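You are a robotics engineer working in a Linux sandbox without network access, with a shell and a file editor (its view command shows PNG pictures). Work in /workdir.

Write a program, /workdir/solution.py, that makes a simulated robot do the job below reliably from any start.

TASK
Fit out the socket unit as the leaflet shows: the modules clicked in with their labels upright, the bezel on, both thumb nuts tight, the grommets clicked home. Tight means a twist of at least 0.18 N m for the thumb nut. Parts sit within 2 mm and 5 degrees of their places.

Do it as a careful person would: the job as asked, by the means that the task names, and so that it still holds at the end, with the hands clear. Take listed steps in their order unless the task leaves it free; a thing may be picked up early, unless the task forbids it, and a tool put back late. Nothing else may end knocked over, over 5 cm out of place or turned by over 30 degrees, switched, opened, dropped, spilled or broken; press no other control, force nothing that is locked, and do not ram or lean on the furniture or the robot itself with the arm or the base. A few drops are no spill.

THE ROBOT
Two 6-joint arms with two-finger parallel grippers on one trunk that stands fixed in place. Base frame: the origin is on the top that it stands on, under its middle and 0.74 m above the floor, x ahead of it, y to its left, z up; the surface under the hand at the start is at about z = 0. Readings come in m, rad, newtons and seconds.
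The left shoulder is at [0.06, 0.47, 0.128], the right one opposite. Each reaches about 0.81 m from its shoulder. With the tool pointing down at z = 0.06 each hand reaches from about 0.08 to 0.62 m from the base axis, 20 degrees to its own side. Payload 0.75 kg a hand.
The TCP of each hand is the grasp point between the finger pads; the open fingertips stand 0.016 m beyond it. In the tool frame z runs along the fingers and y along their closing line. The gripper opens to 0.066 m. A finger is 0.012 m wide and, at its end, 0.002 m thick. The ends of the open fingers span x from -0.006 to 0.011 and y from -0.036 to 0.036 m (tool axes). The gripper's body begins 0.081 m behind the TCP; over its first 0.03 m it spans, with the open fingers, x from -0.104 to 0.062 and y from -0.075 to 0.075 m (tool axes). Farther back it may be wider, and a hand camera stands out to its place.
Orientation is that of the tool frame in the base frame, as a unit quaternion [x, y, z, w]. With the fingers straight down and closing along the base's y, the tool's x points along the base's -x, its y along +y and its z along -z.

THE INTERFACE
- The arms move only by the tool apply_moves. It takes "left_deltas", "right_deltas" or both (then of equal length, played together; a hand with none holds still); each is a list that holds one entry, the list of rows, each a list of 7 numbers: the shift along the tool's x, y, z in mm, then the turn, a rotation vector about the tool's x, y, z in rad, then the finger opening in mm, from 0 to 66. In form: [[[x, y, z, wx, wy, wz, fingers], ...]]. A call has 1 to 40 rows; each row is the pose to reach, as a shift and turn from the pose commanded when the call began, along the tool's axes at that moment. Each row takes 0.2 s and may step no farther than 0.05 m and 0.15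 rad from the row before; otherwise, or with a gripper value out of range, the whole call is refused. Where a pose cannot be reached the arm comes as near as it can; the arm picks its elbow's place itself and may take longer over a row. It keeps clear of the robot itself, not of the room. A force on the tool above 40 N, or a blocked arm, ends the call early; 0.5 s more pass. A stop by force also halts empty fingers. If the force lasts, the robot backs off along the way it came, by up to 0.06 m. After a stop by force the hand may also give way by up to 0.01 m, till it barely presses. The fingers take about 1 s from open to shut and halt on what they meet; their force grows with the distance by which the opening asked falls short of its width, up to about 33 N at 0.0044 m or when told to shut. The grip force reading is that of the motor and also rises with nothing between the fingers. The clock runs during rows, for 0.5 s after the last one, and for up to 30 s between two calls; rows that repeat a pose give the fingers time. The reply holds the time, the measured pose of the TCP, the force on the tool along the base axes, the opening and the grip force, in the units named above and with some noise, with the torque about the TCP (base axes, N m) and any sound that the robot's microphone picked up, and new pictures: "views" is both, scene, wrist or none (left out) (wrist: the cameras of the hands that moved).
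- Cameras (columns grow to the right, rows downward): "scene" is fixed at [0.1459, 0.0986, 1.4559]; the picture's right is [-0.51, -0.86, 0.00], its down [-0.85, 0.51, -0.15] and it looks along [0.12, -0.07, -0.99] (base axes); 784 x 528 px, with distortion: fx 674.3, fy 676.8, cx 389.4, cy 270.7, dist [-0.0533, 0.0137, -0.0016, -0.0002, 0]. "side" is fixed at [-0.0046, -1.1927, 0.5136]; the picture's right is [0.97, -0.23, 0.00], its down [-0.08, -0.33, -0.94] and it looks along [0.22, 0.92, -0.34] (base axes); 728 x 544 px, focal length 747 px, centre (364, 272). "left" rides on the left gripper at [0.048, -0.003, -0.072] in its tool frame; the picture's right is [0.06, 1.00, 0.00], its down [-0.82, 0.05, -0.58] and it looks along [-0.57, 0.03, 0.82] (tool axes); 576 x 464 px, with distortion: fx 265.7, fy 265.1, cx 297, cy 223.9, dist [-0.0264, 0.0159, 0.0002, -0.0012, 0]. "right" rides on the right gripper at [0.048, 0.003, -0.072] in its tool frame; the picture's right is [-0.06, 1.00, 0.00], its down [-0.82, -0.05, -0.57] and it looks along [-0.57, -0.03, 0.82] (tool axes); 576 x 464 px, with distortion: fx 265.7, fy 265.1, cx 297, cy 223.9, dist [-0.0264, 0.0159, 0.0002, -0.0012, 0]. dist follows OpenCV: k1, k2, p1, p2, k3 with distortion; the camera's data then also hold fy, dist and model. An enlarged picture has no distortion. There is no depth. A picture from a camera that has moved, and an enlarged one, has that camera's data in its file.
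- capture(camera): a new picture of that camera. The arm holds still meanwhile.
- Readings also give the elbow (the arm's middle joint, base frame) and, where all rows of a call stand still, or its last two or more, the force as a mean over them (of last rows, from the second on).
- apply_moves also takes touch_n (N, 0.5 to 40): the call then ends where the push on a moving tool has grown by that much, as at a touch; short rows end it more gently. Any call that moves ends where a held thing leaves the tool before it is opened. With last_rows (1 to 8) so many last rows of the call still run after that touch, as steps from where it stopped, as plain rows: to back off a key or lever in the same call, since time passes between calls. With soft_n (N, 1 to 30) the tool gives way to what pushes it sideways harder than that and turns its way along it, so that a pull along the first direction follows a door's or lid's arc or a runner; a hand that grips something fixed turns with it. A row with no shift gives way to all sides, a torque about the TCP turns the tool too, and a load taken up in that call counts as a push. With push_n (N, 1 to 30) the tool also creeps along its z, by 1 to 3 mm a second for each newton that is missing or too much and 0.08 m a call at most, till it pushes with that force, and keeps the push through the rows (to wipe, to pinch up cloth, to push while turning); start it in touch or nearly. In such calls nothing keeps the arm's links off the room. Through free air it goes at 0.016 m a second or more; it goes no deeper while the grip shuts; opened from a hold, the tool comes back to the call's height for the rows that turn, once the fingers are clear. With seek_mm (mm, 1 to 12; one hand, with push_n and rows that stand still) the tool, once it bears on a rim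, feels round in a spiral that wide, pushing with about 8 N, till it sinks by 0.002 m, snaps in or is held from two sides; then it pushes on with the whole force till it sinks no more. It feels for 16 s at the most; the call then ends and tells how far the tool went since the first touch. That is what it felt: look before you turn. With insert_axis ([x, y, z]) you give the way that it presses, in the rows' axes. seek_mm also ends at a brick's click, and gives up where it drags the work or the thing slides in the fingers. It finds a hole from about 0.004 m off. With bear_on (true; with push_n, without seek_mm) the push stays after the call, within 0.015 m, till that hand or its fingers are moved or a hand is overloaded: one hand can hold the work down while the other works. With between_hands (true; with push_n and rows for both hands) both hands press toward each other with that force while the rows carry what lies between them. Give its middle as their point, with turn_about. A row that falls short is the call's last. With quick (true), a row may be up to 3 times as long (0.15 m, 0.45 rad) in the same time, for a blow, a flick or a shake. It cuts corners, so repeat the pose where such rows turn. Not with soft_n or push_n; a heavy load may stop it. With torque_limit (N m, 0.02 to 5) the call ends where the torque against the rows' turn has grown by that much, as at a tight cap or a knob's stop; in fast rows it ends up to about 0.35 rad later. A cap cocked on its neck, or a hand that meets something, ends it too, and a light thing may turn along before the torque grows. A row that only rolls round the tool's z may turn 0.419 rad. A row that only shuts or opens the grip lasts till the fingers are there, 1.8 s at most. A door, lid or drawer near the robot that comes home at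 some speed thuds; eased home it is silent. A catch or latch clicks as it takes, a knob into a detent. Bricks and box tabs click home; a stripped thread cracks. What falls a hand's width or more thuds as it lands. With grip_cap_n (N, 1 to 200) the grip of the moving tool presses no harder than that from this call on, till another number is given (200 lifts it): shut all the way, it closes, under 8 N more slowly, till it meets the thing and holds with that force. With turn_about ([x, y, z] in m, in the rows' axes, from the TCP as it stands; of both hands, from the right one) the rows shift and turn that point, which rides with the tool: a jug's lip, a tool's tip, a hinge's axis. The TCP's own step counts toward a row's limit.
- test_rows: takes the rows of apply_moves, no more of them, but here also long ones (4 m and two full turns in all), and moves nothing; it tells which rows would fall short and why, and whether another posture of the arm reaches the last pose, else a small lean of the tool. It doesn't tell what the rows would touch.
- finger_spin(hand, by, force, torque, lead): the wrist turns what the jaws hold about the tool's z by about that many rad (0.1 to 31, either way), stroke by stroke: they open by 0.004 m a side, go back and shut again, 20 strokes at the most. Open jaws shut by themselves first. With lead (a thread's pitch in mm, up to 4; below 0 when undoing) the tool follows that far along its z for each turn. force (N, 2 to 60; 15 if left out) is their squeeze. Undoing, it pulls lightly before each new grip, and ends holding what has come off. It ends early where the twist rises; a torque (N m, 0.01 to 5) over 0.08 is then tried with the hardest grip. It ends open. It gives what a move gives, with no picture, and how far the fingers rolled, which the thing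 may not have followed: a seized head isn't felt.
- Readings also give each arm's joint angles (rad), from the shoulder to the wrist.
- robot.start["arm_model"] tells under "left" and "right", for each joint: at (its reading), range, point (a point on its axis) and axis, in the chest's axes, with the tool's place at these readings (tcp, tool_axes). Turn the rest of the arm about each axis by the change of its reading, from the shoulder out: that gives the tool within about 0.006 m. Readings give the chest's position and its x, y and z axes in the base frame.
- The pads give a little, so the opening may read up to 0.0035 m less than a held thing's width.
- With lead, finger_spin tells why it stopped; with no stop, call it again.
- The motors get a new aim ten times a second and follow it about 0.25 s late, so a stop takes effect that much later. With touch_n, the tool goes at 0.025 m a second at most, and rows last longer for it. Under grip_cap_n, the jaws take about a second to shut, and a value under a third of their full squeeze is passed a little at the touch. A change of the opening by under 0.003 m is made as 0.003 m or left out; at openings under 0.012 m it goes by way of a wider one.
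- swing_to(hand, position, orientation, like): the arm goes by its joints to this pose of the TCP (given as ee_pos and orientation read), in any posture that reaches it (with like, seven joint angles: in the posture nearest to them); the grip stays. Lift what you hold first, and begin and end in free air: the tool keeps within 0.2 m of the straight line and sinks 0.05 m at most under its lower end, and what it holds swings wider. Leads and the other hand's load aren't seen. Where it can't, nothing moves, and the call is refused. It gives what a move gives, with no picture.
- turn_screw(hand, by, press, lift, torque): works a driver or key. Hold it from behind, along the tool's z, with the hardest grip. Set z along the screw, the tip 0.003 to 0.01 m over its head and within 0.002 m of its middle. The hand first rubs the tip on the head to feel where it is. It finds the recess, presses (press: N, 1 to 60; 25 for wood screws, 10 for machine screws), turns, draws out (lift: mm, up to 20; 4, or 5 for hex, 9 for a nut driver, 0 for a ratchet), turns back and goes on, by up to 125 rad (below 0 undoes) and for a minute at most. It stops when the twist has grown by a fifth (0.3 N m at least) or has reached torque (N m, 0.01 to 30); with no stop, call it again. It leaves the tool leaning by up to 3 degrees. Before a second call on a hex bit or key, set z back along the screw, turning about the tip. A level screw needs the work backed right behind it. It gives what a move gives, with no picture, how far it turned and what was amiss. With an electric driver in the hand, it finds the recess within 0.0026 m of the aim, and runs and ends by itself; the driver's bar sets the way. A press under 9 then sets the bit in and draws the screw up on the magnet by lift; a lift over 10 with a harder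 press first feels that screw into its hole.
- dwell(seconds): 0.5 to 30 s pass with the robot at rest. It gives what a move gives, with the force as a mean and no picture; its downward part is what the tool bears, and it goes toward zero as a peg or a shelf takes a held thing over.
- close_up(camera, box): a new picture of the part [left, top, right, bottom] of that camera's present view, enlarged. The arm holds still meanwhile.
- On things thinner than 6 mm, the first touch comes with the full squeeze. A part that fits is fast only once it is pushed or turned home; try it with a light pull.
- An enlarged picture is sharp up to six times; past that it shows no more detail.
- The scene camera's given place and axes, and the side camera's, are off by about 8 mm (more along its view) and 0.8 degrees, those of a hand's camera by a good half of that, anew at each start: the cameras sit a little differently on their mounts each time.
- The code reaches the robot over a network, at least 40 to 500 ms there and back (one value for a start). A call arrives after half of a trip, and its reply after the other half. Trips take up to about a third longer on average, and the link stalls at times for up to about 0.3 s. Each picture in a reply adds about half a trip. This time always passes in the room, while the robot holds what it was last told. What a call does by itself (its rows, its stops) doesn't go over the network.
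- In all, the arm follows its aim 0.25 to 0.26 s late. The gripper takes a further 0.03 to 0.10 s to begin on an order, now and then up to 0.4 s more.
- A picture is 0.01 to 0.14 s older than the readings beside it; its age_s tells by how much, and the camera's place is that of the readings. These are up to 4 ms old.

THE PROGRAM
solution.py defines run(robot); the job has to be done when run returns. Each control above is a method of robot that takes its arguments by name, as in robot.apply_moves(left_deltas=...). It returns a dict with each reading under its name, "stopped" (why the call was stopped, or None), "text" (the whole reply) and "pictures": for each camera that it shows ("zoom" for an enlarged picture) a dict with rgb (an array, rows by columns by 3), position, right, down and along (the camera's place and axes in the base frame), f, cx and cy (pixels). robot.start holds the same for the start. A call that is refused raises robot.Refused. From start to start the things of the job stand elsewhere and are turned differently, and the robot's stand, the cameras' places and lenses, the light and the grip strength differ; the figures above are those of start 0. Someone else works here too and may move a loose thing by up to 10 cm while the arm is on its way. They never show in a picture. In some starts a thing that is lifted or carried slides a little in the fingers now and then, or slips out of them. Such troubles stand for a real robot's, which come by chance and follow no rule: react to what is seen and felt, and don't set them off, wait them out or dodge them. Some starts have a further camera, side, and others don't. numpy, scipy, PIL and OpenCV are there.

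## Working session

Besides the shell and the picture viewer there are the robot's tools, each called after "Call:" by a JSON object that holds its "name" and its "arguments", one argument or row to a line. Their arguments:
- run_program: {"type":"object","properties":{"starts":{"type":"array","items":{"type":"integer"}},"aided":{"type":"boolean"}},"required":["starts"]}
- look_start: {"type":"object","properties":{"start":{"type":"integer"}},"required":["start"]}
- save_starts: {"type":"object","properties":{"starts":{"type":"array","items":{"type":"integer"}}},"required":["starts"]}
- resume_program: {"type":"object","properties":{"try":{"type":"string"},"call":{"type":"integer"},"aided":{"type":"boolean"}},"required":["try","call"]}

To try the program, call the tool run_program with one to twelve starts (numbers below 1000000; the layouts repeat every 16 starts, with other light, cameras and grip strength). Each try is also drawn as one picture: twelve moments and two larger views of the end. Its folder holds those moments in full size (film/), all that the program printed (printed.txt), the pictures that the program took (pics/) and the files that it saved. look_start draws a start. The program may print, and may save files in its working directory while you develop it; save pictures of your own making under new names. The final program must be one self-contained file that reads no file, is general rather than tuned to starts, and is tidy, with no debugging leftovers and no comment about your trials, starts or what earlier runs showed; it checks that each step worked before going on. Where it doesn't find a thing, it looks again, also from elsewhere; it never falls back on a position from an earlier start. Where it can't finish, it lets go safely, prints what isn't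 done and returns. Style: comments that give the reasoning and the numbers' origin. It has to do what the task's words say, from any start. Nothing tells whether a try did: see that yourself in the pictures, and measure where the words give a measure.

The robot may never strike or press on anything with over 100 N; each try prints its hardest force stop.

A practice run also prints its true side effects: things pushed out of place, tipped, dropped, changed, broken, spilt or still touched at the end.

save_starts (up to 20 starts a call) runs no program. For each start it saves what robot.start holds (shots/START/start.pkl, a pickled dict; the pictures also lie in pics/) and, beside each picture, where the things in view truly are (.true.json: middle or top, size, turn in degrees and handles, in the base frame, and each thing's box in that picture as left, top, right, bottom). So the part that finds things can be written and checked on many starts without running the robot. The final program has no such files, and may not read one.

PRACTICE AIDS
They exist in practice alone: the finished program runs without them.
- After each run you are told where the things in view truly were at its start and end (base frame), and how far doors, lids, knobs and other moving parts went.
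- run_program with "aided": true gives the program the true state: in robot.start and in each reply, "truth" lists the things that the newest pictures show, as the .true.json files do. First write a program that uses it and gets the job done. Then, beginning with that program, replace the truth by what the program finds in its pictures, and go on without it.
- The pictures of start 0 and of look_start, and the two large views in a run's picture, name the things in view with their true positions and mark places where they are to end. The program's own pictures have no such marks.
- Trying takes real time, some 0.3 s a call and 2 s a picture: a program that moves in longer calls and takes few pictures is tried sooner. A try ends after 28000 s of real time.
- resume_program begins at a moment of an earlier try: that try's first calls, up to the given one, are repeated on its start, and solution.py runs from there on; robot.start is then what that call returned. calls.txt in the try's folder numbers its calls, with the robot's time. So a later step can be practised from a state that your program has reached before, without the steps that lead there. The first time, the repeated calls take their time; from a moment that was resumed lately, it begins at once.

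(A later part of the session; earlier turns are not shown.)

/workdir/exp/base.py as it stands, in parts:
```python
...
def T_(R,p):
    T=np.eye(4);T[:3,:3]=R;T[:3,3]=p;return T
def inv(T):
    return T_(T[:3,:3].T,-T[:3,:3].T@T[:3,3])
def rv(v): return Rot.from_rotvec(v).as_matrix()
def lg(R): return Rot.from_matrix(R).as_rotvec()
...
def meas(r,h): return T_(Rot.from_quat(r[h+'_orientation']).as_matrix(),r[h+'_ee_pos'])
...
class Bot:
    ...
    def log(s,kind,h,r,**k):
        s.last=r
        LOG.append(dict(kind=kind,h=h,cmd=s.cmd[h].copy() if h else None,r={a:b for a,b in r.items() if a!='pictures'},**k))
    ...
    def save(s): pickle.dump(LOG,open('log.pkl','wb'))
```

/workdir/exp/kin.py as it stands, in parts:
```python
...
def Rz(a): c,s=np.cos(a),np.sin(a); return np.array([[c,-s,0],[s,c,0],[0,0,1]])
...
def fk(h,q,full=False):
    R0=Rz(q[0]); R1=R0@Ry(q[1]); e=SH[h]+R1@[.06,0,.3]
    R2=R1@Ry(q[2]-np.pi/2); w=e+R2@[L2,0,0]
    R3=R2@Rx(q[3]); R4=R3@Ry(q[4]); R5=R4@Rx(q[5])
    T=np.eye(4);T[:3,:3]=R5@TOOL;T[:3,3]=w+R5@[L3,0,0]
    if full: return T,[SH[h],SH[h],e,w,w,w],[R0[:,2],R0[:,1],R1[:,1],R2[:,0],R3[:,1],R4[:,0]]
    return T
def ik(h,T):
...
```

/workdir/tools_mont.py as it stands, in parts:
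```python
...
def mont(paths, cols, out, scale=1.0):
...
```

View /workdir/tmp/m1.png

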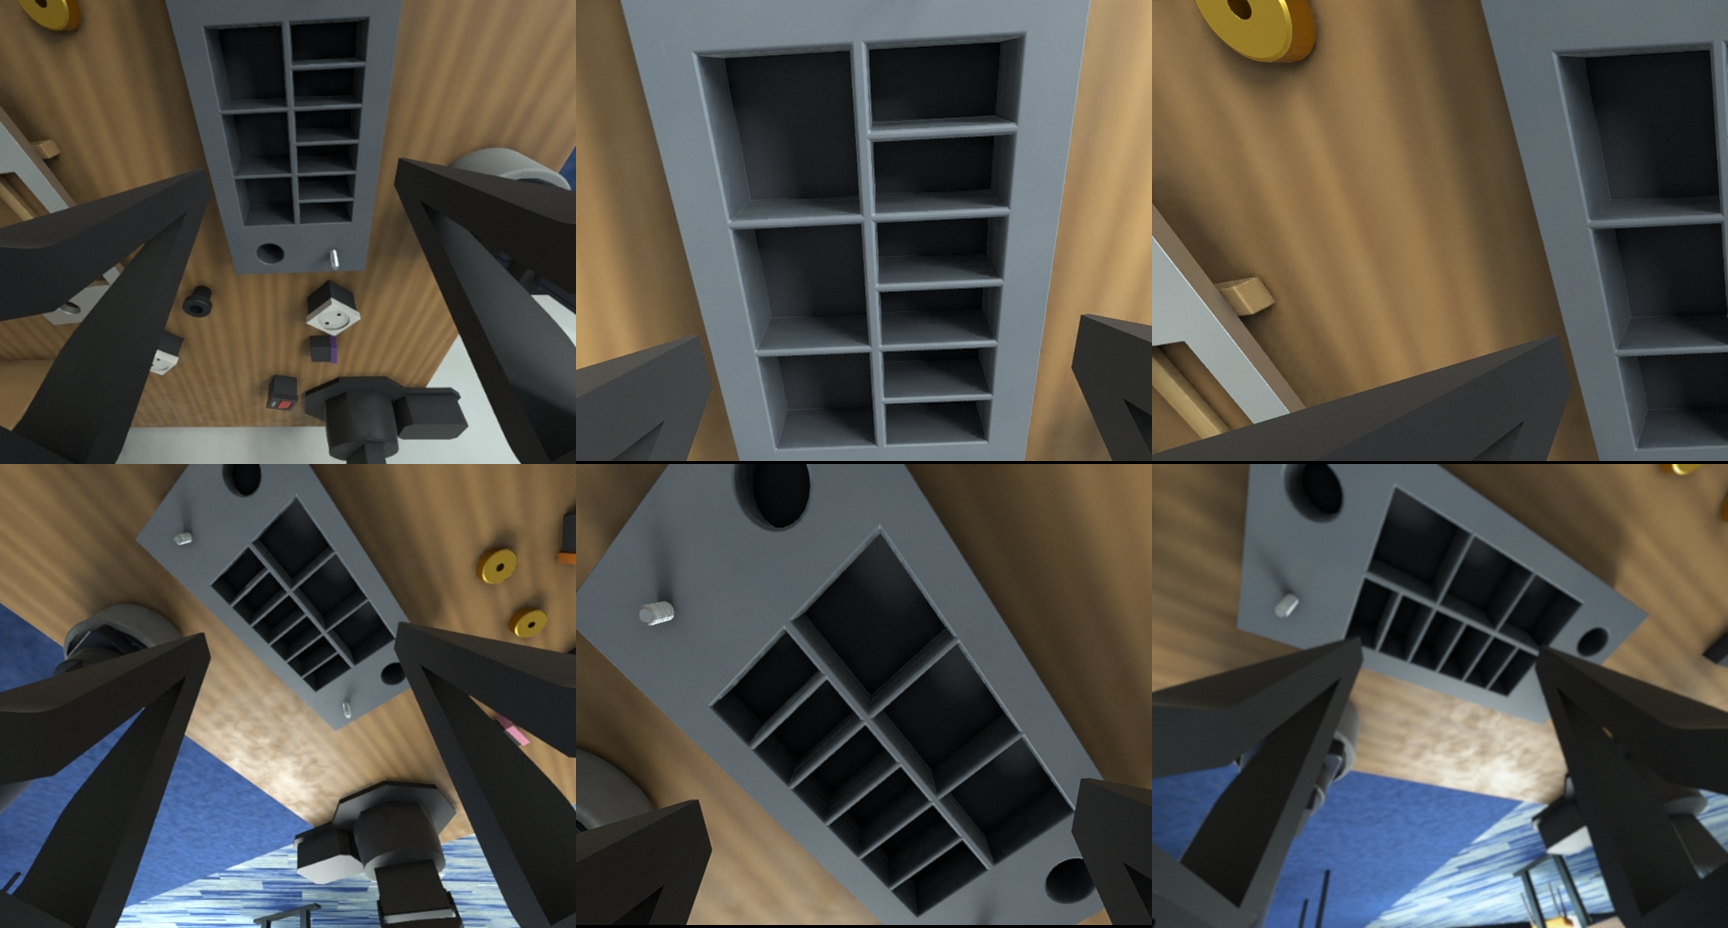

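```bash
cd /workdir; cat > exp/vis.py <<'E'
import numpy as np, cv2
from base import *
class View:
    def __init__(s,p):
        s.rgb=p['rgb']; s.h,s.w=s.rgb.shape[:2]
        s.f=np.array([p['f'],p.get('fy',p['f'])]); s.c=np.array([p['cx'],p['cy']]); s.k=np.array(p.get('dist',np.zeros(5)),float)
        R=np.array([p['right'],p['down'],p['along']],float).T; u,_,v=np.linalg.svd(R)
        s.T=T_(u@v,p['position'])
        s.img=np.log(s.rgb.astype('f4')+12)
    def proj(s,P):
        z=np.maximum(P[...,2],1e-3); x=P[...,0]/z; y=P[...,1]/z; r=np.minimum(x*x+y*y,3)
        k1,k2,p1,p2,_=s.k; g=1+r*(k1+k2*r)
        return np.stack([x*g+2*p1*x*y+p2*(r+2*x*x),y*g+p1*(r+2*y*y)+2*p2*x*y],-1)*s.f+s.c-s.half
    half=0.0
def app(T,P): return P@T[:3,:3].T+T[:3,3]
def samp(img,uv):
    sh=uv.shape[:-1]; m=uv.reshape(-1,uv.shape[-2],2).astype('f4')
    return cv2.remap(img,m,None,cv2.INTER_LINEAR,borderMode=cv2.BORDER_REPLICATE).reshape(*sh,-1)
def rect(cx,cy,w,h,z):
    c=np.array([[cx-w/2,cy-h/2,z],[cx+w/2,cy-h/2,z],[cx+w/2,cy+h/2,z],[cx-w/2,cy+h/2,z]])
    return [(c[i],c[(i+1)%4]) for i in range(4)]
def circ(cx,cy,d,z,n=16):
    a=np.arange(n+1)*2*np.pi/n; r=d/2/np.cos(np.pi/n); c=np.stack([cx+r*np.cos(a),cy+r*np.sin(a),z+0*a],1)
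    return [(c[i],c[i+1]) for i in range(n)]
def points(segs,step):
    P=[];D=[];I=[]
    for k,(a,b) in enumerate(segs):
        L=np.linalg.norm(b-a); n=max(1,int(L/step))
        for i in range(n): P.append(a+(b-a)*(i+.5)/n); D.append((b-a)/L); I.append(k)
    return np.array(P),np.array(D),np.array(I)
def normals(v,T,P,D):
    C=app(T,P); uv=v.proj(C); t=v.proj(C+1e-4*D@T[:3,:3].T)-uv; t/=np.linalg.norm(t,axis=1,keepdims=True)+1e-12
    return C,uv,t,np.stack([-t[:,1],t[:,0]],1)
def gradmaps(v,blur=1.0,dil=3):
    g=cv2.GaussianBlur(v.img,(0,0),blur); gx=cv2.Sobel(g,cv2.CV_32F,1,0)/8; gy=cv2.Sobel(g,cv2.CV_32F,0,1)/8
    M=[]
    for b in range(8):
        a=b*np.pi/8; n=np.linalg.norm(gx*np.cos(a)+gy*np.sin(a),axis=2); t=np.linalg.norm(-gx*np.sin(a)+gy*np.cos(a),axis=2)
        m=np.maximum(n-1.5*t,0); M.append(cv2.dilate((m/(m+0.04)).astype('f4'),np.ones((dil,dil))))
    return M
def search(v,Ts,P,D,R):
    M=[np.pad(m,2*R,constant_values=0.15) for m in gradmaps(v)]; best=(-1,None)
    for T in Ts:
        C,uv,t,n=normals(v,T,P,D); b=np.round(np.arctan2(n[:,1],n[:,0])/(np.pi/8)).astype(int)%8
        S=np.zeros((2*R+1,2*R+1),'f4'); u=np.round(uv).astype(int)+R
        for (x,y),k in zip(u,b):
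            if 0<=x<v.w+2*R and 0<=y<v.h+2*R: S+=M[k][y:y+2*R+1,x:x+2*R+1]
            else: S+=0.15
        y,x=np.unravel_index(S.argmax(),S.shape)
        if S[y,x]>best[0]:
            c=uv.mean(0); a=np.r_[(c-v.c)/v.f,1]; bb=np.r_[(c+[x-R,y-R]-v.c)/v.f,1]
            w=np.cross(a,bb)/np.linalg.norm(a)/np.linalg.norm(bb)
            best=(S[y,x],T_(rv(w),[0,0,0])@T)
    return best[0]/len(P),best[1]
def cands(v,uv,t,n,R,L=3):
    o=np.arange(-R-1,R+1.01,0.5); a=np.arange(-L,L+1)
    g=uv[:,None,None]+o[None,None,:,None]*n[:,None,None]+a[None,:,None,None]*t[:,None,None]
    pr=samp(v.img,g).mean(1); d=np.linalg.norm(pr[:,3:]-pr[:,:-3],axis=2)/1.5; o=(o[3:]+o[:-3])/2
    d=(d[:,:-2]+2*d[:,1:-1]+d[:,2:])/4; o=o[1:-1]
    pk=(d[:,1:-1]>d[:,:-2])&(d[:,1:-1]>=d[:,2:]); s=np.where(pk,d[:,1:-1],0)
    off=o[1:-1]+0.25*(d[:,:-2]-d[:,2:])/np.minimum(d[:,:-2]-2*d[:,1:-1]+d[:,2:],-1e-9)
    i=np.argsort(-s,1)[:,:4]
    return np.take_along_axis(off,i,1),np.take_along_axis(s,i,1)
def fit(v,T,P,D,sched=((8,3),(5,1.5),(3,0.8),(3,0.6))):
    for R,sig in sched:
        C,uv,t,n=normals(v,T,P,D); ok=(uv>4).all(1)&(uv<[v.w-5,v.h-5]).all(1)&(C[:,2]>0.02)
        p=P[ok];uv=uv[ok];n=n[ok]; off,s=cands(v,uv,t[ok],n,R); s=np.maximum(s-0.012,0); s=s/(s+0.06)
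        for it in range(4):
            def res(T): return ((v.proj(app(T,p))-uv)*n).sum(1)
            r=res(T); J=np.stack([(res(T@T_(rv(e[3:]),e[:3]))-r)/1e-5 for e in np.eye(6)*1e-5],1)
            e=off-r[:,None]; w=s*np.exp(-e*e/2/sig**2); w/=w.sum(1,keepdims=True)+0.15
            W=w.sum(1); x=np.linalg.solve(J.T@(J*W[:,None])+np.eye(6)*1e-3,J.T@(w*e).sum(1))
            T=T@T_(rv(x[3:]),x[:3])
    return T,W.mean(),np.sqrt((w*e*e).sum()/w.sum())
def draw(v,T,P,sc=1,col=(0,0,255),im=None):
    if im is None: im=cv2.resize(v.rgb[...,::-1].copy(),None,fx=sc,fy=sc,interpolation=cv2.INTER_CUBIC)
    for u in v.proj(app(T,P)):
        if np.abs(u).max()<3000: cv2.circle(im,tuple(np.round(((u+.5)*sc-.5)*8).astype(int)),6,col,-1,cv2.LINE_AA,3)
    return im
E
cat > tmp/a2.py <<'E'
import sys,pickle; sys.path.insert(0,'exp'); sys.path.insert(0,'.')
from kin import *; from vis import *; from tools_mont import mont
np.set_printoptions(precision=1,suppress=True,linewidth=200)
segs=rect(0,0,.25,.124,0)+circ(.1,.028,.0256,0)+circ(-.1,.028,.0256,0)
for i in range(3): segs+=rect((i-1)*.0455,.023,.0425,.0425,-.0008)
for i in range(6): segs+=rect((i-2.5)*.02275,-.023,.020,.0425,-.0008)
P,D,I=points(segs,0.006)
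out={};ims=[]
for s,H in ((3,T_(Rz(np.radians(-88)),[.176,-.069,.045])),(9,T_(Rz(np.radians(-85)),[.232,-.009,.045]))):
    L=pickle.load(open(f'runs/004_start{s}/log.pkl','rb')); res=[]
    for e in L:
        if 'pic' not in e: continue
        v=View(e['pic'])
        if e['kind']=='cap':
            T0=inv(v.T)@H
            sc,T=search(v,[T0@T_(Rz(a)*k,[0,0,0]) @T_(np.eye(3)/k,[0,0,dz]) for a in np.radians([-6,-4,-2,0,2,4,6]) for k in [1] for dz in (-.012,0,.012)],P,D,45)
            T,q,rms=fit(v,T,P,D,((10,4),(8,3),(5,1.5),(3,0.8),(3,0.6)))
        else: T,q,rms=fit(v,Tc,P,D)
        if e['kind']=='cap': Tc=T
        E=(H@inv(T))@inv(v.T); 
        if len(res)<12 or q<0.5: print(s,e['h'],e['kind'],round(sc,2),round(q,2),round(rms,2),((H@inv(T))[:3,3]-v.T[:3,3])*1000,np.degrees(lg(E[:3,:3])))
        res.append((e,T,q))
        if s==3 and len(res) in(1,2,20,50,60,70): ims.append(draw(v,T,P))
    out[s]=(H,res)
pickle.dump(out,open('tmp/hfit.pkl','wb'))
mont(ims,3,'tmp/m1.png')
E
time timeout 500 python3 tmp/a2.py
```

```text
3 right cap 0.73 0.72 0.5 [-4.7  6.7 -3.8] [ 1.9 -1.4  3. ]
3 right zoom 0.73 0.68 0.61 [-5.8  8.9 -3. ] [ 1.1 -1.7  3.2]
3 right zoom 0.73 0.73 0.57 [-7.8 10.1 -3. ] [ 0.7 -2.3  3. ]
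3 right zoom 0.73 0.75 0.32 [-1.8  7.3 -5. ] [ 1.8 -0.5  3.3]
3 right cap 0.78 0.76 0.46 [-6.2  1.6 -1.8] [1.9 0.6 3.2]
3 right zoom 0.78 0.65 0.54 [-4.9 -0.8 -2. ] [2.6 1.  3.2]
3 right zoom 0.78 0.65 0.47 [-4.4  1.3 -1.7] [2.  1.1 3.2]
3 right zoom 0.78 0.67 0.48 [-14.6  -1.6  -0.7] [ 2.6 -1.5  3.3]
3 right cap 0.65 0.65 0.51 [-1.   8.5 -3.2] [1.7 0.3 3.3]
3 right zoom 0.65 0.68 0.4 [-3.2  9.5 -3.3] [ 1.4 -0.5  3.3]
3 right zoom 0.65 0.7 0.36 [-4.1  9.7 -3. ] [ 1.3 -0.8  3.2]
3 right zoom 0.65 0.74 0.46 [ 1.7 10.3 -4.9] [1.2 1.4 3.5]
9 right cap 0.74 0.72 0.54 [10.5 -6.4  5. ] [-2.8  0.5  0.1]
9 right zoom 0.74 0.71 0.57 [ 2.8 -4.5  5.8] [-3.5 -1.6  0. ]
9 right zoom 0.74 0.65 0.57 [-0.4 -8.8  0.7] [-2.1 -3.   0.5]
9 right zoom 0.74 0.8 0.35 [ 7.5 -6.1  4.1] [-3.  -0.1  0.1]
9 right cap 0.68 0.7 0.57 [ 8.7 -6.   5.2] [-2.7  0.3 -0.2]
9 right zoom 0.68 0.63 0.54 [ 9.9 -2.8  5.3] [-3.6  0.5  0.1]
9 right zoom 0.68 0.69 0.49 [-1.1  0.7  8.2] [-5.  -2.7 -0.7]
9 right zoom 0.68 0.67 0.49 [13.1 -2.   3.9] [-3.8  1.7  0.4]
9 right cap 0.8 0.75 0.48 [ 9.3 -5.1  5.6] [-2.9  0.4 -0. ]
9 right zoom 0.8 0.72 0.52 [ 1.3 -2.3  6.8] [-3.5 -1.2 -0.1]
9 right zoom 0.8 0.76 0.38 [-13.5   0.3   4.9] [-4.  -4.2 -0.4]
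9 right zoom 0.8 0.72 0.52 [ 3.1 -2.6  6.2] [-3.4 -0.8  0.1]
real	0m35.193s
user	0m32.844s
sys	0m2.506s
```

View /workdir/tmp/m1.png

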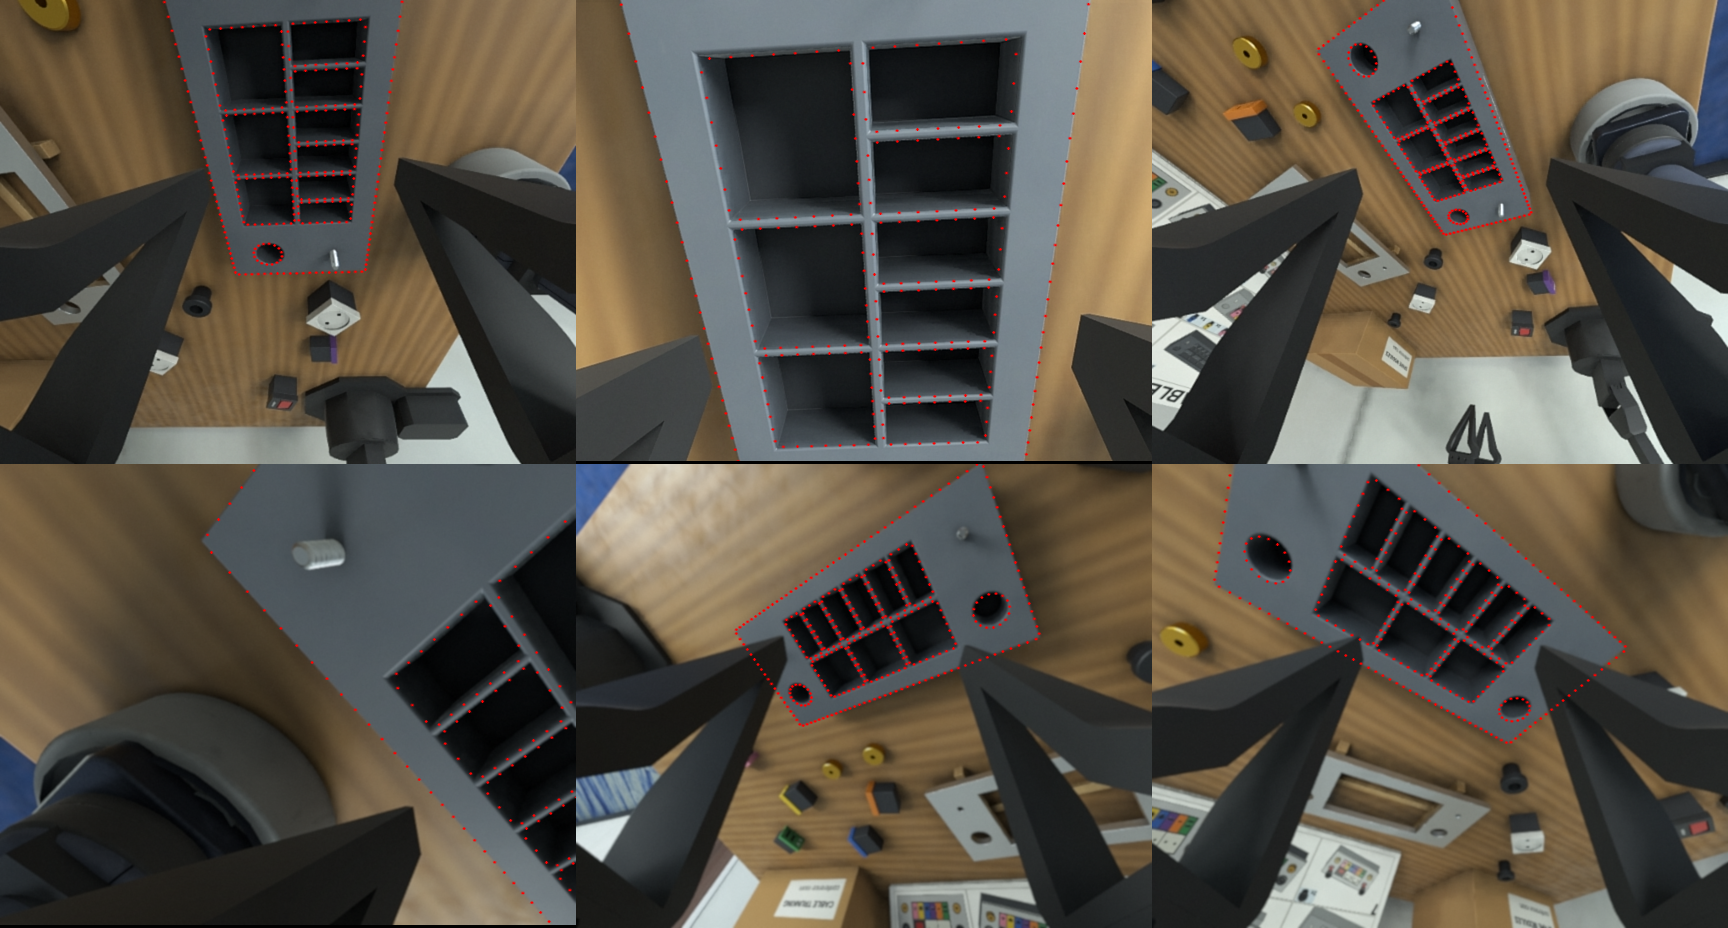

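```bash
cd /workdir; cat > tmp/a3.py <<'E'
import sys,pickle; sys.path.insert(0,'exp'); sys.path.insert(0,'.')
from kin import *; from vis import *; from tools_mont import mont
np.set_printoptions(precision=2,suppress=True,linewidth=200)
out=pickle.load(open('tmp/hfit.pkl','rb'))
P,D,I=points(rect(0,0,.25,.124,0),0.004)
X,Y=np.meshgrid(np.arange(-.13,.13,.00015),np.arange(.067,-.067,-.00015)); G=np.stack([X,Y,0*X],-1)
def fmask(h):
    m=np.zeros((464,576),'u1')
    cv2.fillPoly(m,[np.array([[0,205],[215,150],[225,200],[150,464],[0,464]]),np.array([[576,190],[385,140],[380,200],[480,464],[576,464]])],1); return m
R=[];good=[]
for s,(H,res) in out.items():
    for e,T,q in res:
        if e['kind']!='cap': continue
        v=View(e['pic']); uv=v.proj(app(T,P)); m=fmask(0)
        ok=(uv>4).all(1)&(uv<[v.w-5,v.h-5]).all(1); ok&=samp(m,uv[None])[0,:,0]==0
        if np.bincount(I[ok],minlength=4).min()<12: continue
        T2,q,rms=fit(v,T,P[ok],D[ok],((4,1.5),(3,.8),(2,.5)))
        uv=v.proj(app(T2,G)); im=samp(v.img,uv).mean(2); im[(samp(m,uv)[...,0]>0)|(uv<0).any(2)|(uv>[v.w-1,v.h-1]).any(2)]=np.nan
        R.append(im-np.nanmedian(im)); good.append(rms)
print(len(R),np.median(good))
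M=np.nanmedian(R,0); np.save('tmp/hmed.npy',M)
cv2.imwrite('tmp/m1.png',np.clip(np.exp(np.nan_to_num(M))*130,0,255).astype('u1'))
from scipy.signal import find_peaks
def pk(pr,ax):
    d=np.gradient(pr); i,_=find_peaks(np.abs(d),height=0.012); print([(round(ax[k]*1000,2),round(d[k]*100)) for k in i])
x=X[0];y=Y[:,0]
pk(M[(y>.01)&(y<.035)].mean(0),x); pk(M[(y<-.01)&(y>-.035)].mean(0),x); pk(M[:,(x>.03)&(x<.04)|(x<-.03)&(x>-.04)|(abs(x)>.005)&(abs(x)<.015)].mean(1),y)
for cx in(-.1,.1): pk(M[:,abs(x-cx)<.002].mean(1),y)
pk(M[abs(y-.028)<.002].mean(0),x)
E
time timeout 500 python3 tmp/a3.py 2>&1 | grep -v Warn | sed 's/np.float64//g'
```

```text
50 0.17915819580259496
[((-125.2), 2), ((-124.6), 2), ((-110.95), -2), ((-109.45), -2), ((-108.7), -1), ((-108.1), -1), ((-106.75), -2), ((-105.85), -1), ((-104.65), -1), ((-103.0), -1), ((-102.1), -1), ((-101.65), -1), ((-91.75), 1), ((-88.6), 5), ((-67.3), -3), ((-66.85), -3), ((-62.65), -2), ((-62.2), -2), ((-61.3), -1), ((-59.2), -1), ((-25.0), 9), ((-21.25), -4), ((-20.95), -4), ((-19.3), -3), ((-18.85), -3), ((-18.25), -3), ((18.05), 2), ((18.8), 3), ((21.5), 7), ((25.1), -7), ((26.9), -1), ((63.95), 1), ((64.7), 2), ((67.1), 6), ((67.55), 6), ((89.3), -5), ((89.6), -5), ((91.7), -2), ((92.6), -1), ((106.4), 1), ((107.0), 1), ((108.05), 2), ((108.65), 2), ((109.25), 2), ((110.9), 3), ((111.8), 3)]
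[((-125.2), 2), ((-124.6), 2), ((-67.0), -4), ((-63.7), -3), ((-62.8), -3), ((-61.75), -2), ((-60.1), -1), ((-59.05), -1), ((-48.25), 11), ((-44.2), -4), ((-43.0), -3), ((-41.65), -4), ((-39.7), -3), ((-38.95), -3), ((-37.45), -2), ((-25.15), 11), ((-21.1), -5), ((-20.5), -5), ((-19.3), -5), ((-18.7), -6), ((-17.5), -3), ((-2.5), 10), ((-1.6), 8), ((1.25), -5), ((2.15), -10), ((2.75), -10), ((18.35), 4), ((19.1), 3), ((20.3), 4), ((21.5), 7), ((24.05), -5), ((24.95), -10), ((25.7), -9), ((27.5), -1), ((39.2), 2), ((39.5), 2), ((41.75), 2), ((42.2), 2), ((44.0), 7), ((44.6), 7), ((47.0), -5), ((47.6), -10), ((48.5), -9), ((50.3), -2), ((60.65), 1), ((63.8), 1), ((64.85), 2), ((65.3), 2), ((66.95), 6), ((67.7), 7)]
[((62.2), 4), ((44.65), -4), ((39.55), -1), ((38.5), -1), ((3.4), 8), ((2.35), 7), ((-2.45), -6), ((-4.1), -4), ((-5.15), -4), ((-41.45), 3), ((-42.5), 2), ((-44.3), 7)]
[((62.8), 1), ((61.75), 3), ((38.35), -4), ((36.4), -1), ((34.0), -2), ((31.6), -2), ((30.7), -2), ((30.25), -2), ((29.5), -1), ((27.85), -2), ((16.6), 2), ((14.65), 7), ((13.9), 7), ((-27.35), 2), ((-28.1), 3), ((-30.35), 4), ((-30.8), 4), ((-33.65), -5), ((-33.95), -5), ((-34.7), -6), ((-61.85), -2)]
[((37.75), -5), ((36.25), -2), ((35.8), -2), ((34.3), -3), ((32.95), -3), ((31.3), -3), ((15.55), 7), ((14.65), 6), ((13.6), 7), ((-27.65), 2), ((-28.1), 2), ((-28.55), 1), ((-31.55), 1), ((-32.45), 1), ((-34.25), -2), ((-34.7), -2), ((-35.3), -2)]
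[((-127.0), 2), ((-125.05), 2), ((-124.6), 2), ((-112.15), -2), ((-111.25), -3), ((-110.5), -3), ((-109.6), -1), ((-107.05), -1), ((-105.25), -2), ((-104.35), -2), ((-103.3), -3), ((-103.0), -3), ((-101.65), -2), ((-99.4), -1), ((-88.6), 11), ((-88.3), 11), ((-67.6), -3), ((-66.85), -3), ((-62.65), -1), ((-61.15), -1), ((-24.85), 9), ((-20.95), -4), ((-20.2), -2), ((-19.75), -2), ((-18.85), -3), ((-18.25), -3), ((-13.3), -2), ((-9.7), -1), ((16.7), 1), ((17.9), 3), ((18.5), 3), ((19.1), 3), ((20.6), 4), ((21.35), 7), ((22.4), 4), ((24.95), -7), ((25.4), -6), ((26.9), -2), ((29.6), -2), ((31.25), -1), ((32.15), -1), ((62.6), 1), ((64.7), 2), ((65.0), 1), ((65.45), 2), ((65.9), 2), ((67.1), 6), ((67.85), 6), ((87.5), -8), ((88.25), -7), ((89.3), -9), ((91.55), -2), ((108.2), 1), ((108.65), 1), ((108.95), 1), ((111.95), 6), ((112.85), 5)]
real	0m18.745s
user	0m15.328s
sys	0m4.198s
```

View /workdir/tmp/m1.png

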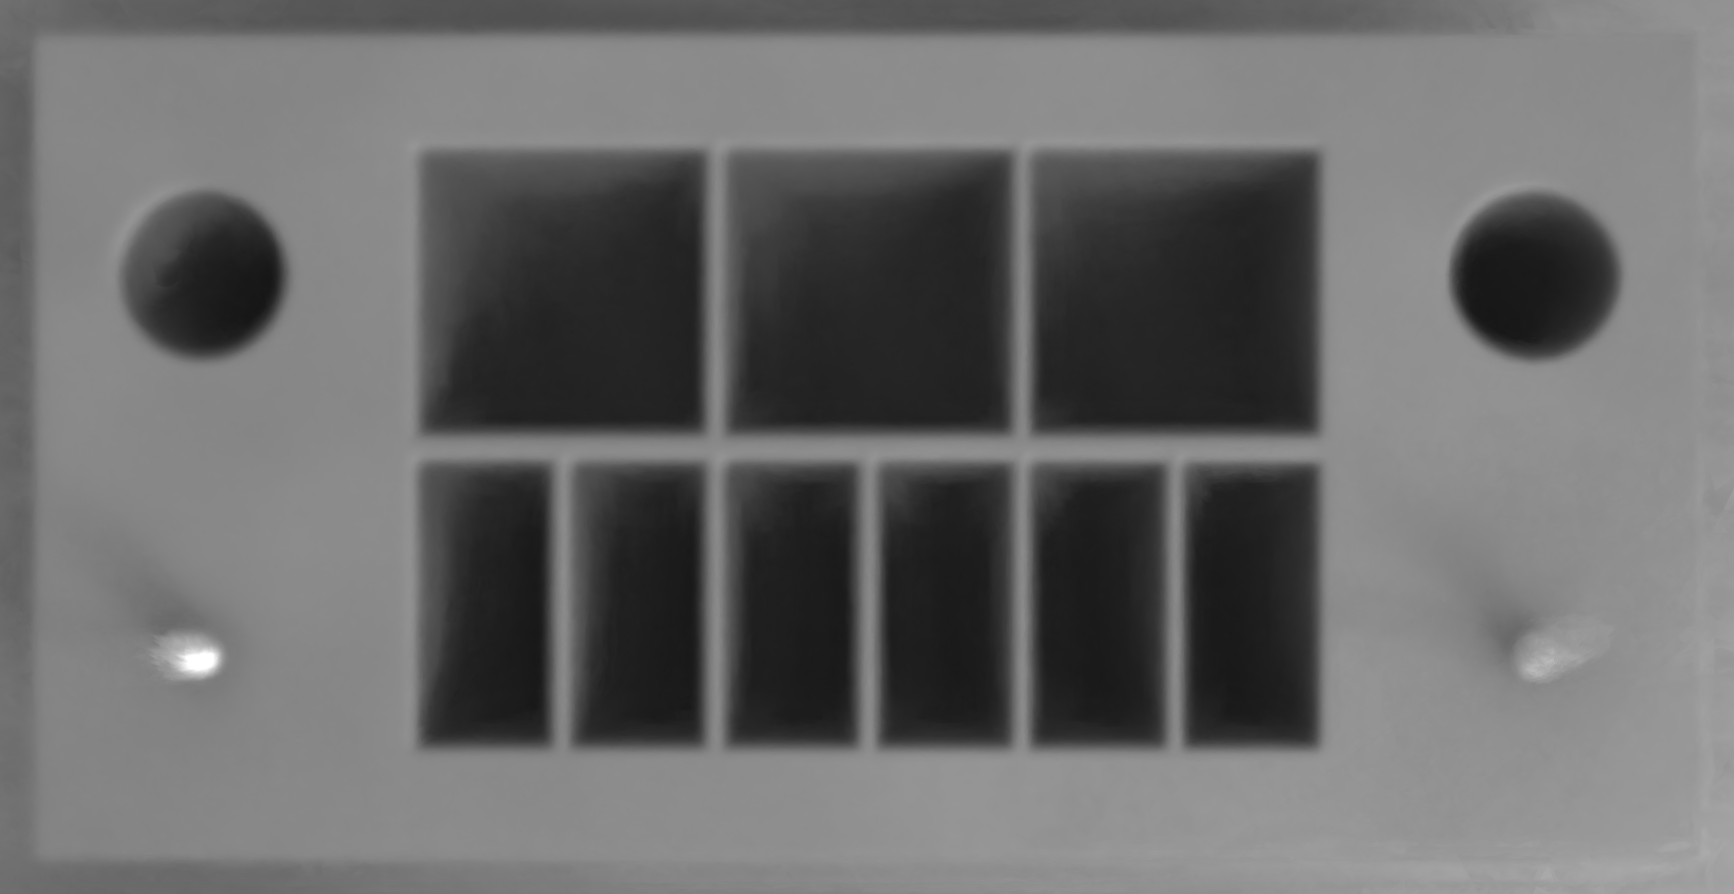

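```bash
cd /workdir; cat > tmp/a4.py <<'E'
import sys,pickle; sys.path.insert(0,'exp'); sys.path.insert(0,'.')
from kin import *; from vis import *; from tools_mont import mont
from scipy.optimize import least_squares
np.set_printoptions(precision=1,suppress=True,linewidth=220)
out=pickle.load(open('tmp/hfit.pkl','rb'))
segs=rect(0,0,.25,.124,0)+circ(.1,.026,.0245,-.0007)+circ(-.1,.026,.0245,-.0007)
for i in range(3): segs+=rect((i-1)*.046,.0235,.0425,.0415,-.0007)
for i in range(6): segs+=rect((i-2.5)*.023,-.0235,.0195,.0415,-.0007)
P,D,I=points(segs,0.005)
m=np.zeros((464,576),'u1')
cv2.fillPoly(m,[np.array([[0,205],[215,150],[225,200],[150,464],[0,464]]),np.array([[576,190],[385,140],[380,200],[480,464],[576,464]])],1)
data={}
for s,(H,res) in out.items():
    for e,T,q in res:
        if e['kind']!='cap': continue
        v=View(e['pic']); uv=v.proj(app(T,P))
        ok=(uv>4).all(1)&(uv<[v.w-5,v.h-5]).all(1); ok&=samp(m,uv[None])[0,:,0]==0
        T,q,rms=fit(v,T,P[ok],D[ok],((4,1.5),(3,.8),(2,.6)))
        h=e['h']; M=meas(e['r'],h)
        data.setdefault((s,h),[]).append(dict(q=ik(h,M),qc=ik(h,e['cmd']),M=M,mount=inv(M)@v.T,T=T,H=H,qq=q,rms=rms))
pickle.dump(data,open('tmp/kd.pkl','wb'))
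E
cat > tmp/a5.py <<'E'
import sys,pickle; sys.path.insert(0,'exp'); sys.path.insert(0,'.')
from kin import *; from vis import *
from scipy.optimize import least_squares
np.set_printoptions(precision=1,suppress=True,linewidth=220)
data=pickle.load(open('tmp/kd.pkl','rb'))
def X(x): return T_(rv(x[3:]),x[:3])
def grav(h,q):
    T,p,a=fk(h,q,True); w=p[3]; e=p[2]
    ms=[(1,.8,(p[1]+e)/2+0*e),(2,.7,(e+w)/2),(4,.2,w+(T[:3,3]-w)*.2),(5,.7,w+(T[:3,3]-w)*.45+T[:3,0]*-.012)]
    return np.array([sum(np.cross(c-p[j],[0,0,-9.8*m])@a[j] for k,m,c in ms if k>=j) for j in range(6)])
for key,D in data.items():
    h=key[1]
    for d in D: d['g']=grav(h,d['q'])
    for i,d in enumerate(D): d['s']=np.sign(d['q']-D[i-1]['q'])
    mount=D[0]['mount']
    print(key,'mount spread',np.std([d['mount'][:3,3] for d in D],0)*1000, 'fit',np.min([d['qq'] for d in D]).round(2))
    for name,use in (('none',''),('off','o'),('off+grav','og'),('off+grav+sgn','ogb'),('off+grav+dir','ogd'),('off+grav+scale','ogs'),('ogbds','ogbds')):
        def model(x,d):
            q=d['q']+x[12:18]*('o' in use)+x[18:24]*d['g']*('g' in use)+x[24:30]*np.tanh(d['g']/.05)*('b' in use)+x[30:36]*d['s']*('d' in use)+x[36:42]*d['q']*('s' in use)
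            return fk(h,q)@mount@X(x[:6])
        def res(x,raw=False):
            r=[]
            for d in D:
                Hs=d['H']@X(x[6:12]); E=inv(d['T'])@inv(model(x,d))@Hs
                r.append(np.r_[E[:3,3]*1000,np.degrees(lg(E[:3,:3]))*3])
            if raw: return np.array(r)
            return np.r_[np.ravel(r),x[:3]/.006,x[3:6]/.01,x[6:9]/.002,x[9:11]/.002,x[11]/.005,x[12:]/.05]
        s=least_squares(res,np.zeros(42),loss='soft_l1',max_nfev=8); r=res(s.x,True); x=s.x*1000
        print(' ',name,np.median(np.abs(r[:,:3]),0).round(2).tolist(),(np.median(np.abs(r[:,3:]),0)/3).round(2).tolist(), *(('mount',x[:6],'H',x[6:12],'\n     off',x[12:18],'g',x[18:24],'b',x[24:30],'d',x[30:36],'s',x[36:]) if use in('o','og','ogbds') else ()))
E
time timeout 280 python3 tmp/a4.py; time timeout 280 python3 tmp/a5.py
```

```text
Traceback (most recent call last):
  File "/workdir/tmp/a4.py", line 19, in <module>
    h=e['h']; M=meas(e['r'],h)
                ~~~~^^^^^^^^^^
  File "/workdir/exp/base.py", line 11, in meas
    def meas(r,h): return T_(Rot.from_quat(r[h+'_orientation']).as_matrix(),r[h+'_ee_pos'])
                                           ~^^^^^^^^^^^^^^^^^^
KeyError: 'right_orientation'

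real	0m0.649s
user	0m0.716s
sys	0m0.122s
Traceback (most recent call last):
  File "/workdir/tmp/a5.py", line 5, in <module>
    data=pickle.load(open('tmp/kd.pkl','rb'))
                     ~~~~^^^^^^^^^^^^^^^^^^^
FileNotFoundError: [Errno 2] No such file or directory: 'tmp/kd.pkl'

real	0m0.468s
user	0m0.622s
sys	0m0.044s
```

```bash
cd /workdir; python3 - <<'E'
s=open('tmp/a4.py').read()
s=s.replace("h=e['h']; M=meas(e['r'],h)","h=e['h']; st=pickle.load(open(f'shots/{s}/start.pkl','rb')); M=v.T@inv(View(st['pictures'][h]).T)@meas(st,h)")
open('tmp/a4.py','w').write(s)
E
time timeout 280 python3 tmp/a4.py; time timeout 280 python3 tmp/a5.py; python3 - <<'E'
import sys,pickle; sys.path.insert(0,'exp')
from vis import *
np.set_printoptions(precision=4,suppress=True,linewidth=220)
for s in range(6):
    st=pickle.load(open(f'shots/{s}/start.pkl','rb'))
    for h in('left','right'):
        p=st['pictures'][h]; T=inv(meas(st,h))@View(p).T; print(s,h,T[:3,3],T[:3,2],T[:3,0],p['f'],p['fy'],p['cx'],p['cy'],p['rgb'].shape,p['dist'])
E
```

```text
(3, 'right') mount spread [0. 0. 0.] fit 0.65
  none [1.59, 0.95, 1.4] [0.29, 1.57, 2.63]
  off [0.9, 0.6, 0.79] [0.38, 0.52, 1.89] mount [ 0.4  1.5  3.7 -2.1  3.7 -4.3] H [ 3.9  1.5  3.  -1.2 -4.1 -5. ] 
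     off [ 6.6 -3.7 -7.   0.8 -8.5 -5.7] g [0. 0. 0. 0. 0. 0.] b [0. 0. 0. 0. 0. 0.] d [0. 0. 0. 0. 0. 0.] s [0. 0. 0. 0. 0. 0.]
  off+grav [4.43, 0.72, 0.78] [0.38, 0.44, 2.23] mount [ 0.9  0.8  4.4 -1.5  2.9 -3.2] H [-1.4  2.7  4.8 -0.7 -2.5 -3.6] 
     off [ 4.8 -0.5 -1.1  0.9 -3.2 -4.2] g [-0.  -0.5 -4.   0.2 -0.   0. ] b [0. 0. 0. 0. 0. 0.] d [0. 0. 0. 0. 0. 0.] s [0. 0. 0. 0. 0. 0.]
  off+grav+sgn [4.55, 0.67, 0.85] [0.35, 0.46, 2.26]
  off+grav+dir [4.32, 0.67, 0.63] [0.38, 0.5, 2.26]
  off+grav+scale [2.03, 0.35, 0.72] [0.38, 0.35, 2.1]
  ogbds [2.1, 0.43, 0.85] [0.34, 0.36, 2.12] mount [ 0.3  1.1  4.8 -1.3  2.1 -2.4] H [-0.8  1.3  4.1 -0.4 -2.1 -2.8] 
     off [ 3.4 -0.3 -0.8  0.6 -2.2 -3.2] g [-0.  -0.9 -2.9  0.  -0.1  0. ] b [-0.  -0.3 -0.8  0.3 -0.5  0. ] d [ 0.1  0.6 -0.1 -0.7 -0.3  0.2] s [ 4.6  0.1 -1.3 -0.2 -3.3  0.1]
(3, 'left') mount spread [0. 0. 0.] fit 0.67
  none [1.54, 4.41, 2.16] [3.24, 0.45, 0.8]
  off [0.9, 0.75, 1.37] [2.3, 0.24, 0.17] mount [-0.3 -1.1 -1.8 -2.   3.2 -9.2] H [ 4.8  4.6 -3.2  9.3  4.1 -8.9] 
     off [  6.7  -3.7  -1.1 -17.8  -0.1  -9.5] g [0. 0. 0. 0. 0. 0.] b [0. 0. 0. 0. 0. 0.] d [0. 0. 0. 0. 0. 0.] s [0. 0. 0. 0. 0. 0.]
  off+grav [2.65, 4.66, 2.14] [4.0, 0.38, 1.86] mount [ 0.  -0.1 -0.7 -0.   0.1 -0.2] H [ 1.2  1.1 -0.5  0.2  0.1 -0.2] 
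     off [-0.3 -0.2  0.2 -0.6  0.3 -0.2] g [-0.  -1.5  0.6 -0.   0.  -0. ] b [0. 0. 0. 0. 0. 0.] d [0. 0. 0. 0. 0. 0.] s [0. 0. 0. 0. 0. 0.]
  off+grav+sgn [2.61, 4.67, 2.13] [3.99, 0.39, 1.86]
  off+grav+dir [2.63, 4.66, 2.15] [4.0, 0.39, 1.87]
  off+grav+scale [2.52, 4.45, 2.17] [3.99, 0.42, 1.89]
  ogbds [2.46, 4.43, 2.18] [3.98, 0.44, 1.89] mount [ 0.1 -0.1 -0.7 -0.   0.1 -0.2] H [ 1.2  1.1 -0.5  0.2  0.1 -0.2] 
     off [-0.2 -0.2  0.2 -0.6  0.3 -0.2] g [ 0.  -1.5  0.6 -0.   0.  -0. ] b [ 0.  -0.2  0.2 -0.2  0.1 -0. ] d [ 0.1 -0.  -0.   0.1  0.1  0. ] s [ 0.3 -0.1  0.1  0.1  0.5  0. ]
(9, 'right') mount spread [0. 0. 0.] fit 0.73
  none [1.79, 1.18, 1.57] [0.51, 2.38, 0.34]
  off [1.24, 0.89, 0.84] [0.35, 1.08, 0.23] mount [-4.3  4.1 -1.7  0.  -2.  -1.9] H [-10.6  -3.1  -4.1   0.9   5.4  -0.8] 
     off [-3.4  4.9 10.4 -4.4 13.1 -0.6] g [0. 0. 0. 0. 0. 0.] b [0. 0. 0. 0. 0. 0.] d [0. 0. 0. 0. 0. 0.] s [0. 0. 0. 0. 0. 0.]
  off+grav [0.98, 0.5, 0.29] [0.21, 0.22, 0.17] mount [-2.9  1.7 -3.5 -7.7 -7.3 -5.2] H [ -1.4  -6.  -10.5  -1.1   5.3  -1.5] 
     off [-3.   0.8  3.5 -7.6 17.2 -0.2] g [-0.   0.6  7.9 -1.4 -1.5 -0.1] b [0. 0. 0. 0. 0. 0.] d [0. 0. 0. 0. 0. 0.] s [0. 0. 0. 0. 0. 0.]
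  off+grav+sgn [0.9, 0.5, 0.3] [0.18, 0.19, 0.17]
  off+grav+dir [0.91, 0.52, 0.33] [0.22, 0.19, 0.14]
  off+grav+scale [3.65, 0.75, 0.38] [0.31, 0.25, 0.12]
  ogbds [2.22, 1.02, 0.79] [0.4, 0.62, 0.17] mount [-4.2  5.5 -3.1 -1.3 -1.8 -1.9] H [-3.5 -4.1 -5.3 -0.4  2.8 -1.1] 
     off [-1.8  0.2  1.6 -3.9  4.1 -0.8] g [-0.   0.4  5.5 -0.2  0.1 -0. ] b [ 0.   0.2  1.6 -0.7  0.2 -0.1] d [ 0.3  0.  -1.3  0.1  1.2 -0.2] s [-2.4 -0.   1.1  0.1  7.2  0.2]
(9, 'left') mount spread [0. 0. 0.] fit 0.66
  none [1.64, 1.89, 2.39] [0.22, 0.32, 0.45]
  off [1.24, 2.96, 2.03] [1.82, 0.29, 1.86] mount [ 2.2 -1.1  1.9 -2.7 -2.9  6.3] H [-2.6 -7.7  0.4 -5.9 -1.2  6.4] 
     off [-2.4 -0.4 -2.3 12.3 -2.3  7. ] g [0. 0. 0. 0. 0. 0.] b [0. 0. 0. 0. 0. 0.] d [0. 0. 0. 0. 0. 0.] s [0. 0. 0. 0. 0. 0.]
  off+grav [0.89, 1.17, 1.52] [1.11, 0.23, 0.8] mount [ 1.8 -1.6  1.4 -4.1 -4.7 10.5] H [-1.2 -5.2  0.7 -9.8 -2.  10.7] 
     off [-7.8  0.1 -0.7 19.7 -1.4 11.5] g [ 0.   0.4 -2.3 -0.2 -0.2 -0. ] b [0. 0. 0. 0. 0. 0.] d [0. 0. 0. 0. 0. 0.] s [0. 0. 0. 0. 0. 0.]
  off+grav+sgn [0.93, 1.09, 1.53] [1.12, 0.22, 0.82]
  off+grav+dir [1.09, 1.05, 1.47] [1.13, 0.25, 0.86]
  off+grav+scale [1.18, 2.14, 1.82] [1.74, 0.25, 1.68]
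  ogbds [1.22, 2.7, 1.67] [1.8, 0.25, 1.77] mount [ 2.5 -1.   0.2 -2.4 -2.6  6.2] H [-0.6 -7.9  0.  -5.7 -1.6  6.2] 
     off [-1.9  0.1 -0.7 12.8 -0.7  6.7] g [ 0.   1.1 -2.4 -0.1 -0.1 -0. ] b [ 0.   0.1 -0.7 -0.8 -0.8 -0.1] d [-0.3 -1.1  0.4 -0.7 -0.9  0.6] s [ 2.2  0.  -0.4 -0.  -1.7 -1.8]
0 left [ 0.0477 -0.0028 -0.0718] [-0.5737  0.0347  0.8183] [0.0616 0.9981 0.0008] 265.7 265.1 297.0 223.9 (464, 576, 3) [-0.0264  0.0159  0.0002 -0.0012  0.    ]
0 right [ 0.047   0.0027 -0.0716] [-0.5737 -0.0336  0.8184] [-0.0576  0.9983  0.0006] 265.7 265.1 297.0 223.9 (464, 576, 3) [-0.0264  0.0159  0.0002 -0.0012  0.    ]
1 left [ 0.0477 -0.0026 -0.0714] [-0.5746  0.0347  0.8177] [0.0603 0.9982 0.    ] 265.7 265.1 297.0 223.9 (464, 576, 3) [-0.0264  0.0159  0.0002 -0.0012  0.    ]
1 right [ 0.0484  0.0029 -0.0717] [-0.5752 -0.0342  0.8173] [-0.0595  0.9982 -0.0001] 265.7 265.1 297.0 223.9 (464, 576, 3) [-0.0264  0.0159  0.0002 -0.0012  0.    ]
2 left [ 0.0475 -0.0028 -0.0713] [-0.5755  0.0355  0.8171] [ 0.0612  0.9981 -0.0003] 265.7 265.1 297.0 223.9 (464, 576, 3) [-0.0264  0.0159  0.0002 -0.0012  0.    ]
2 right [ 0.0481  0.0036 -0.0718] [-0.5739 -0.035   0.8181] [-0.0603  0.9982  0.0004] 265.7 265.1 297.0 223.9 (464, 576, 3) [-0.0264  0.0159  0.0002 -0.0012  0.    ]
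3 left [ 0.0472 -0.0029 -0.0713] [-0.5724  0.0317  0.8193] [0.0576 0.9983 0.0016] 265.7 265.1 297.0 223.9 (464, 576, 3) [-0.0264  0.0159  0.0002 -0.0012  0.    ]
3 right [ 0.0471  0.0037 -0.0715] [-0.5734 -0.0384  0.8184] [-0.0629  0.998   0.0027] 265.7 265.1 297.0 223.9 (464, 576, 3) [-0.0264  0.0159  0.0002 -0.0012  0.    ]
4 left [ 0.0476 -0.0029 -0.0717] [-0.575   0.0345  0.8174] [ 0.0597  0.9982 -0.0002] 265.7 265.1 297.0 223.9 (464, 576, 3) [-0.0264  0.0159  0.0002 -0.0012  0.    ]
4 right [ 0.0482  0.003  -0.0718] [-0.5734 -0.0351  0.8185] [-0.0595  0.9982  0.0011] 265.7 265.1 297.0 223.9 (464, 576, 3) [-0.0264  0.0159  0.0002 -0.0012  0.    ]
5 left [ 0.0477 -0.0027 -0.0714] [-0.5747  0.0339  0.8177] [ 0.058   0.9983 -0.0006] 265.7 265.1 297.0 223.9 (464, 576, 3) [-0.0264  0.0159  0.0002 -0.0012  0.    ]
5 right [ 0.0472  0.0021 -0.0715] [-0.5739 -0.0341  0.8182] [-0.0606  0.9982 -0.001 ] 265.7 265.1 297.0 223.9 (464, 576, 3) [-0.0264  0.0159  0.0002 -0.0012  0.    ]
real	0m3.372s
user	0m3.071s
sys	0m0.488s

real	0m22.007s
user	0m31.289s
sys	0m0.068s
```

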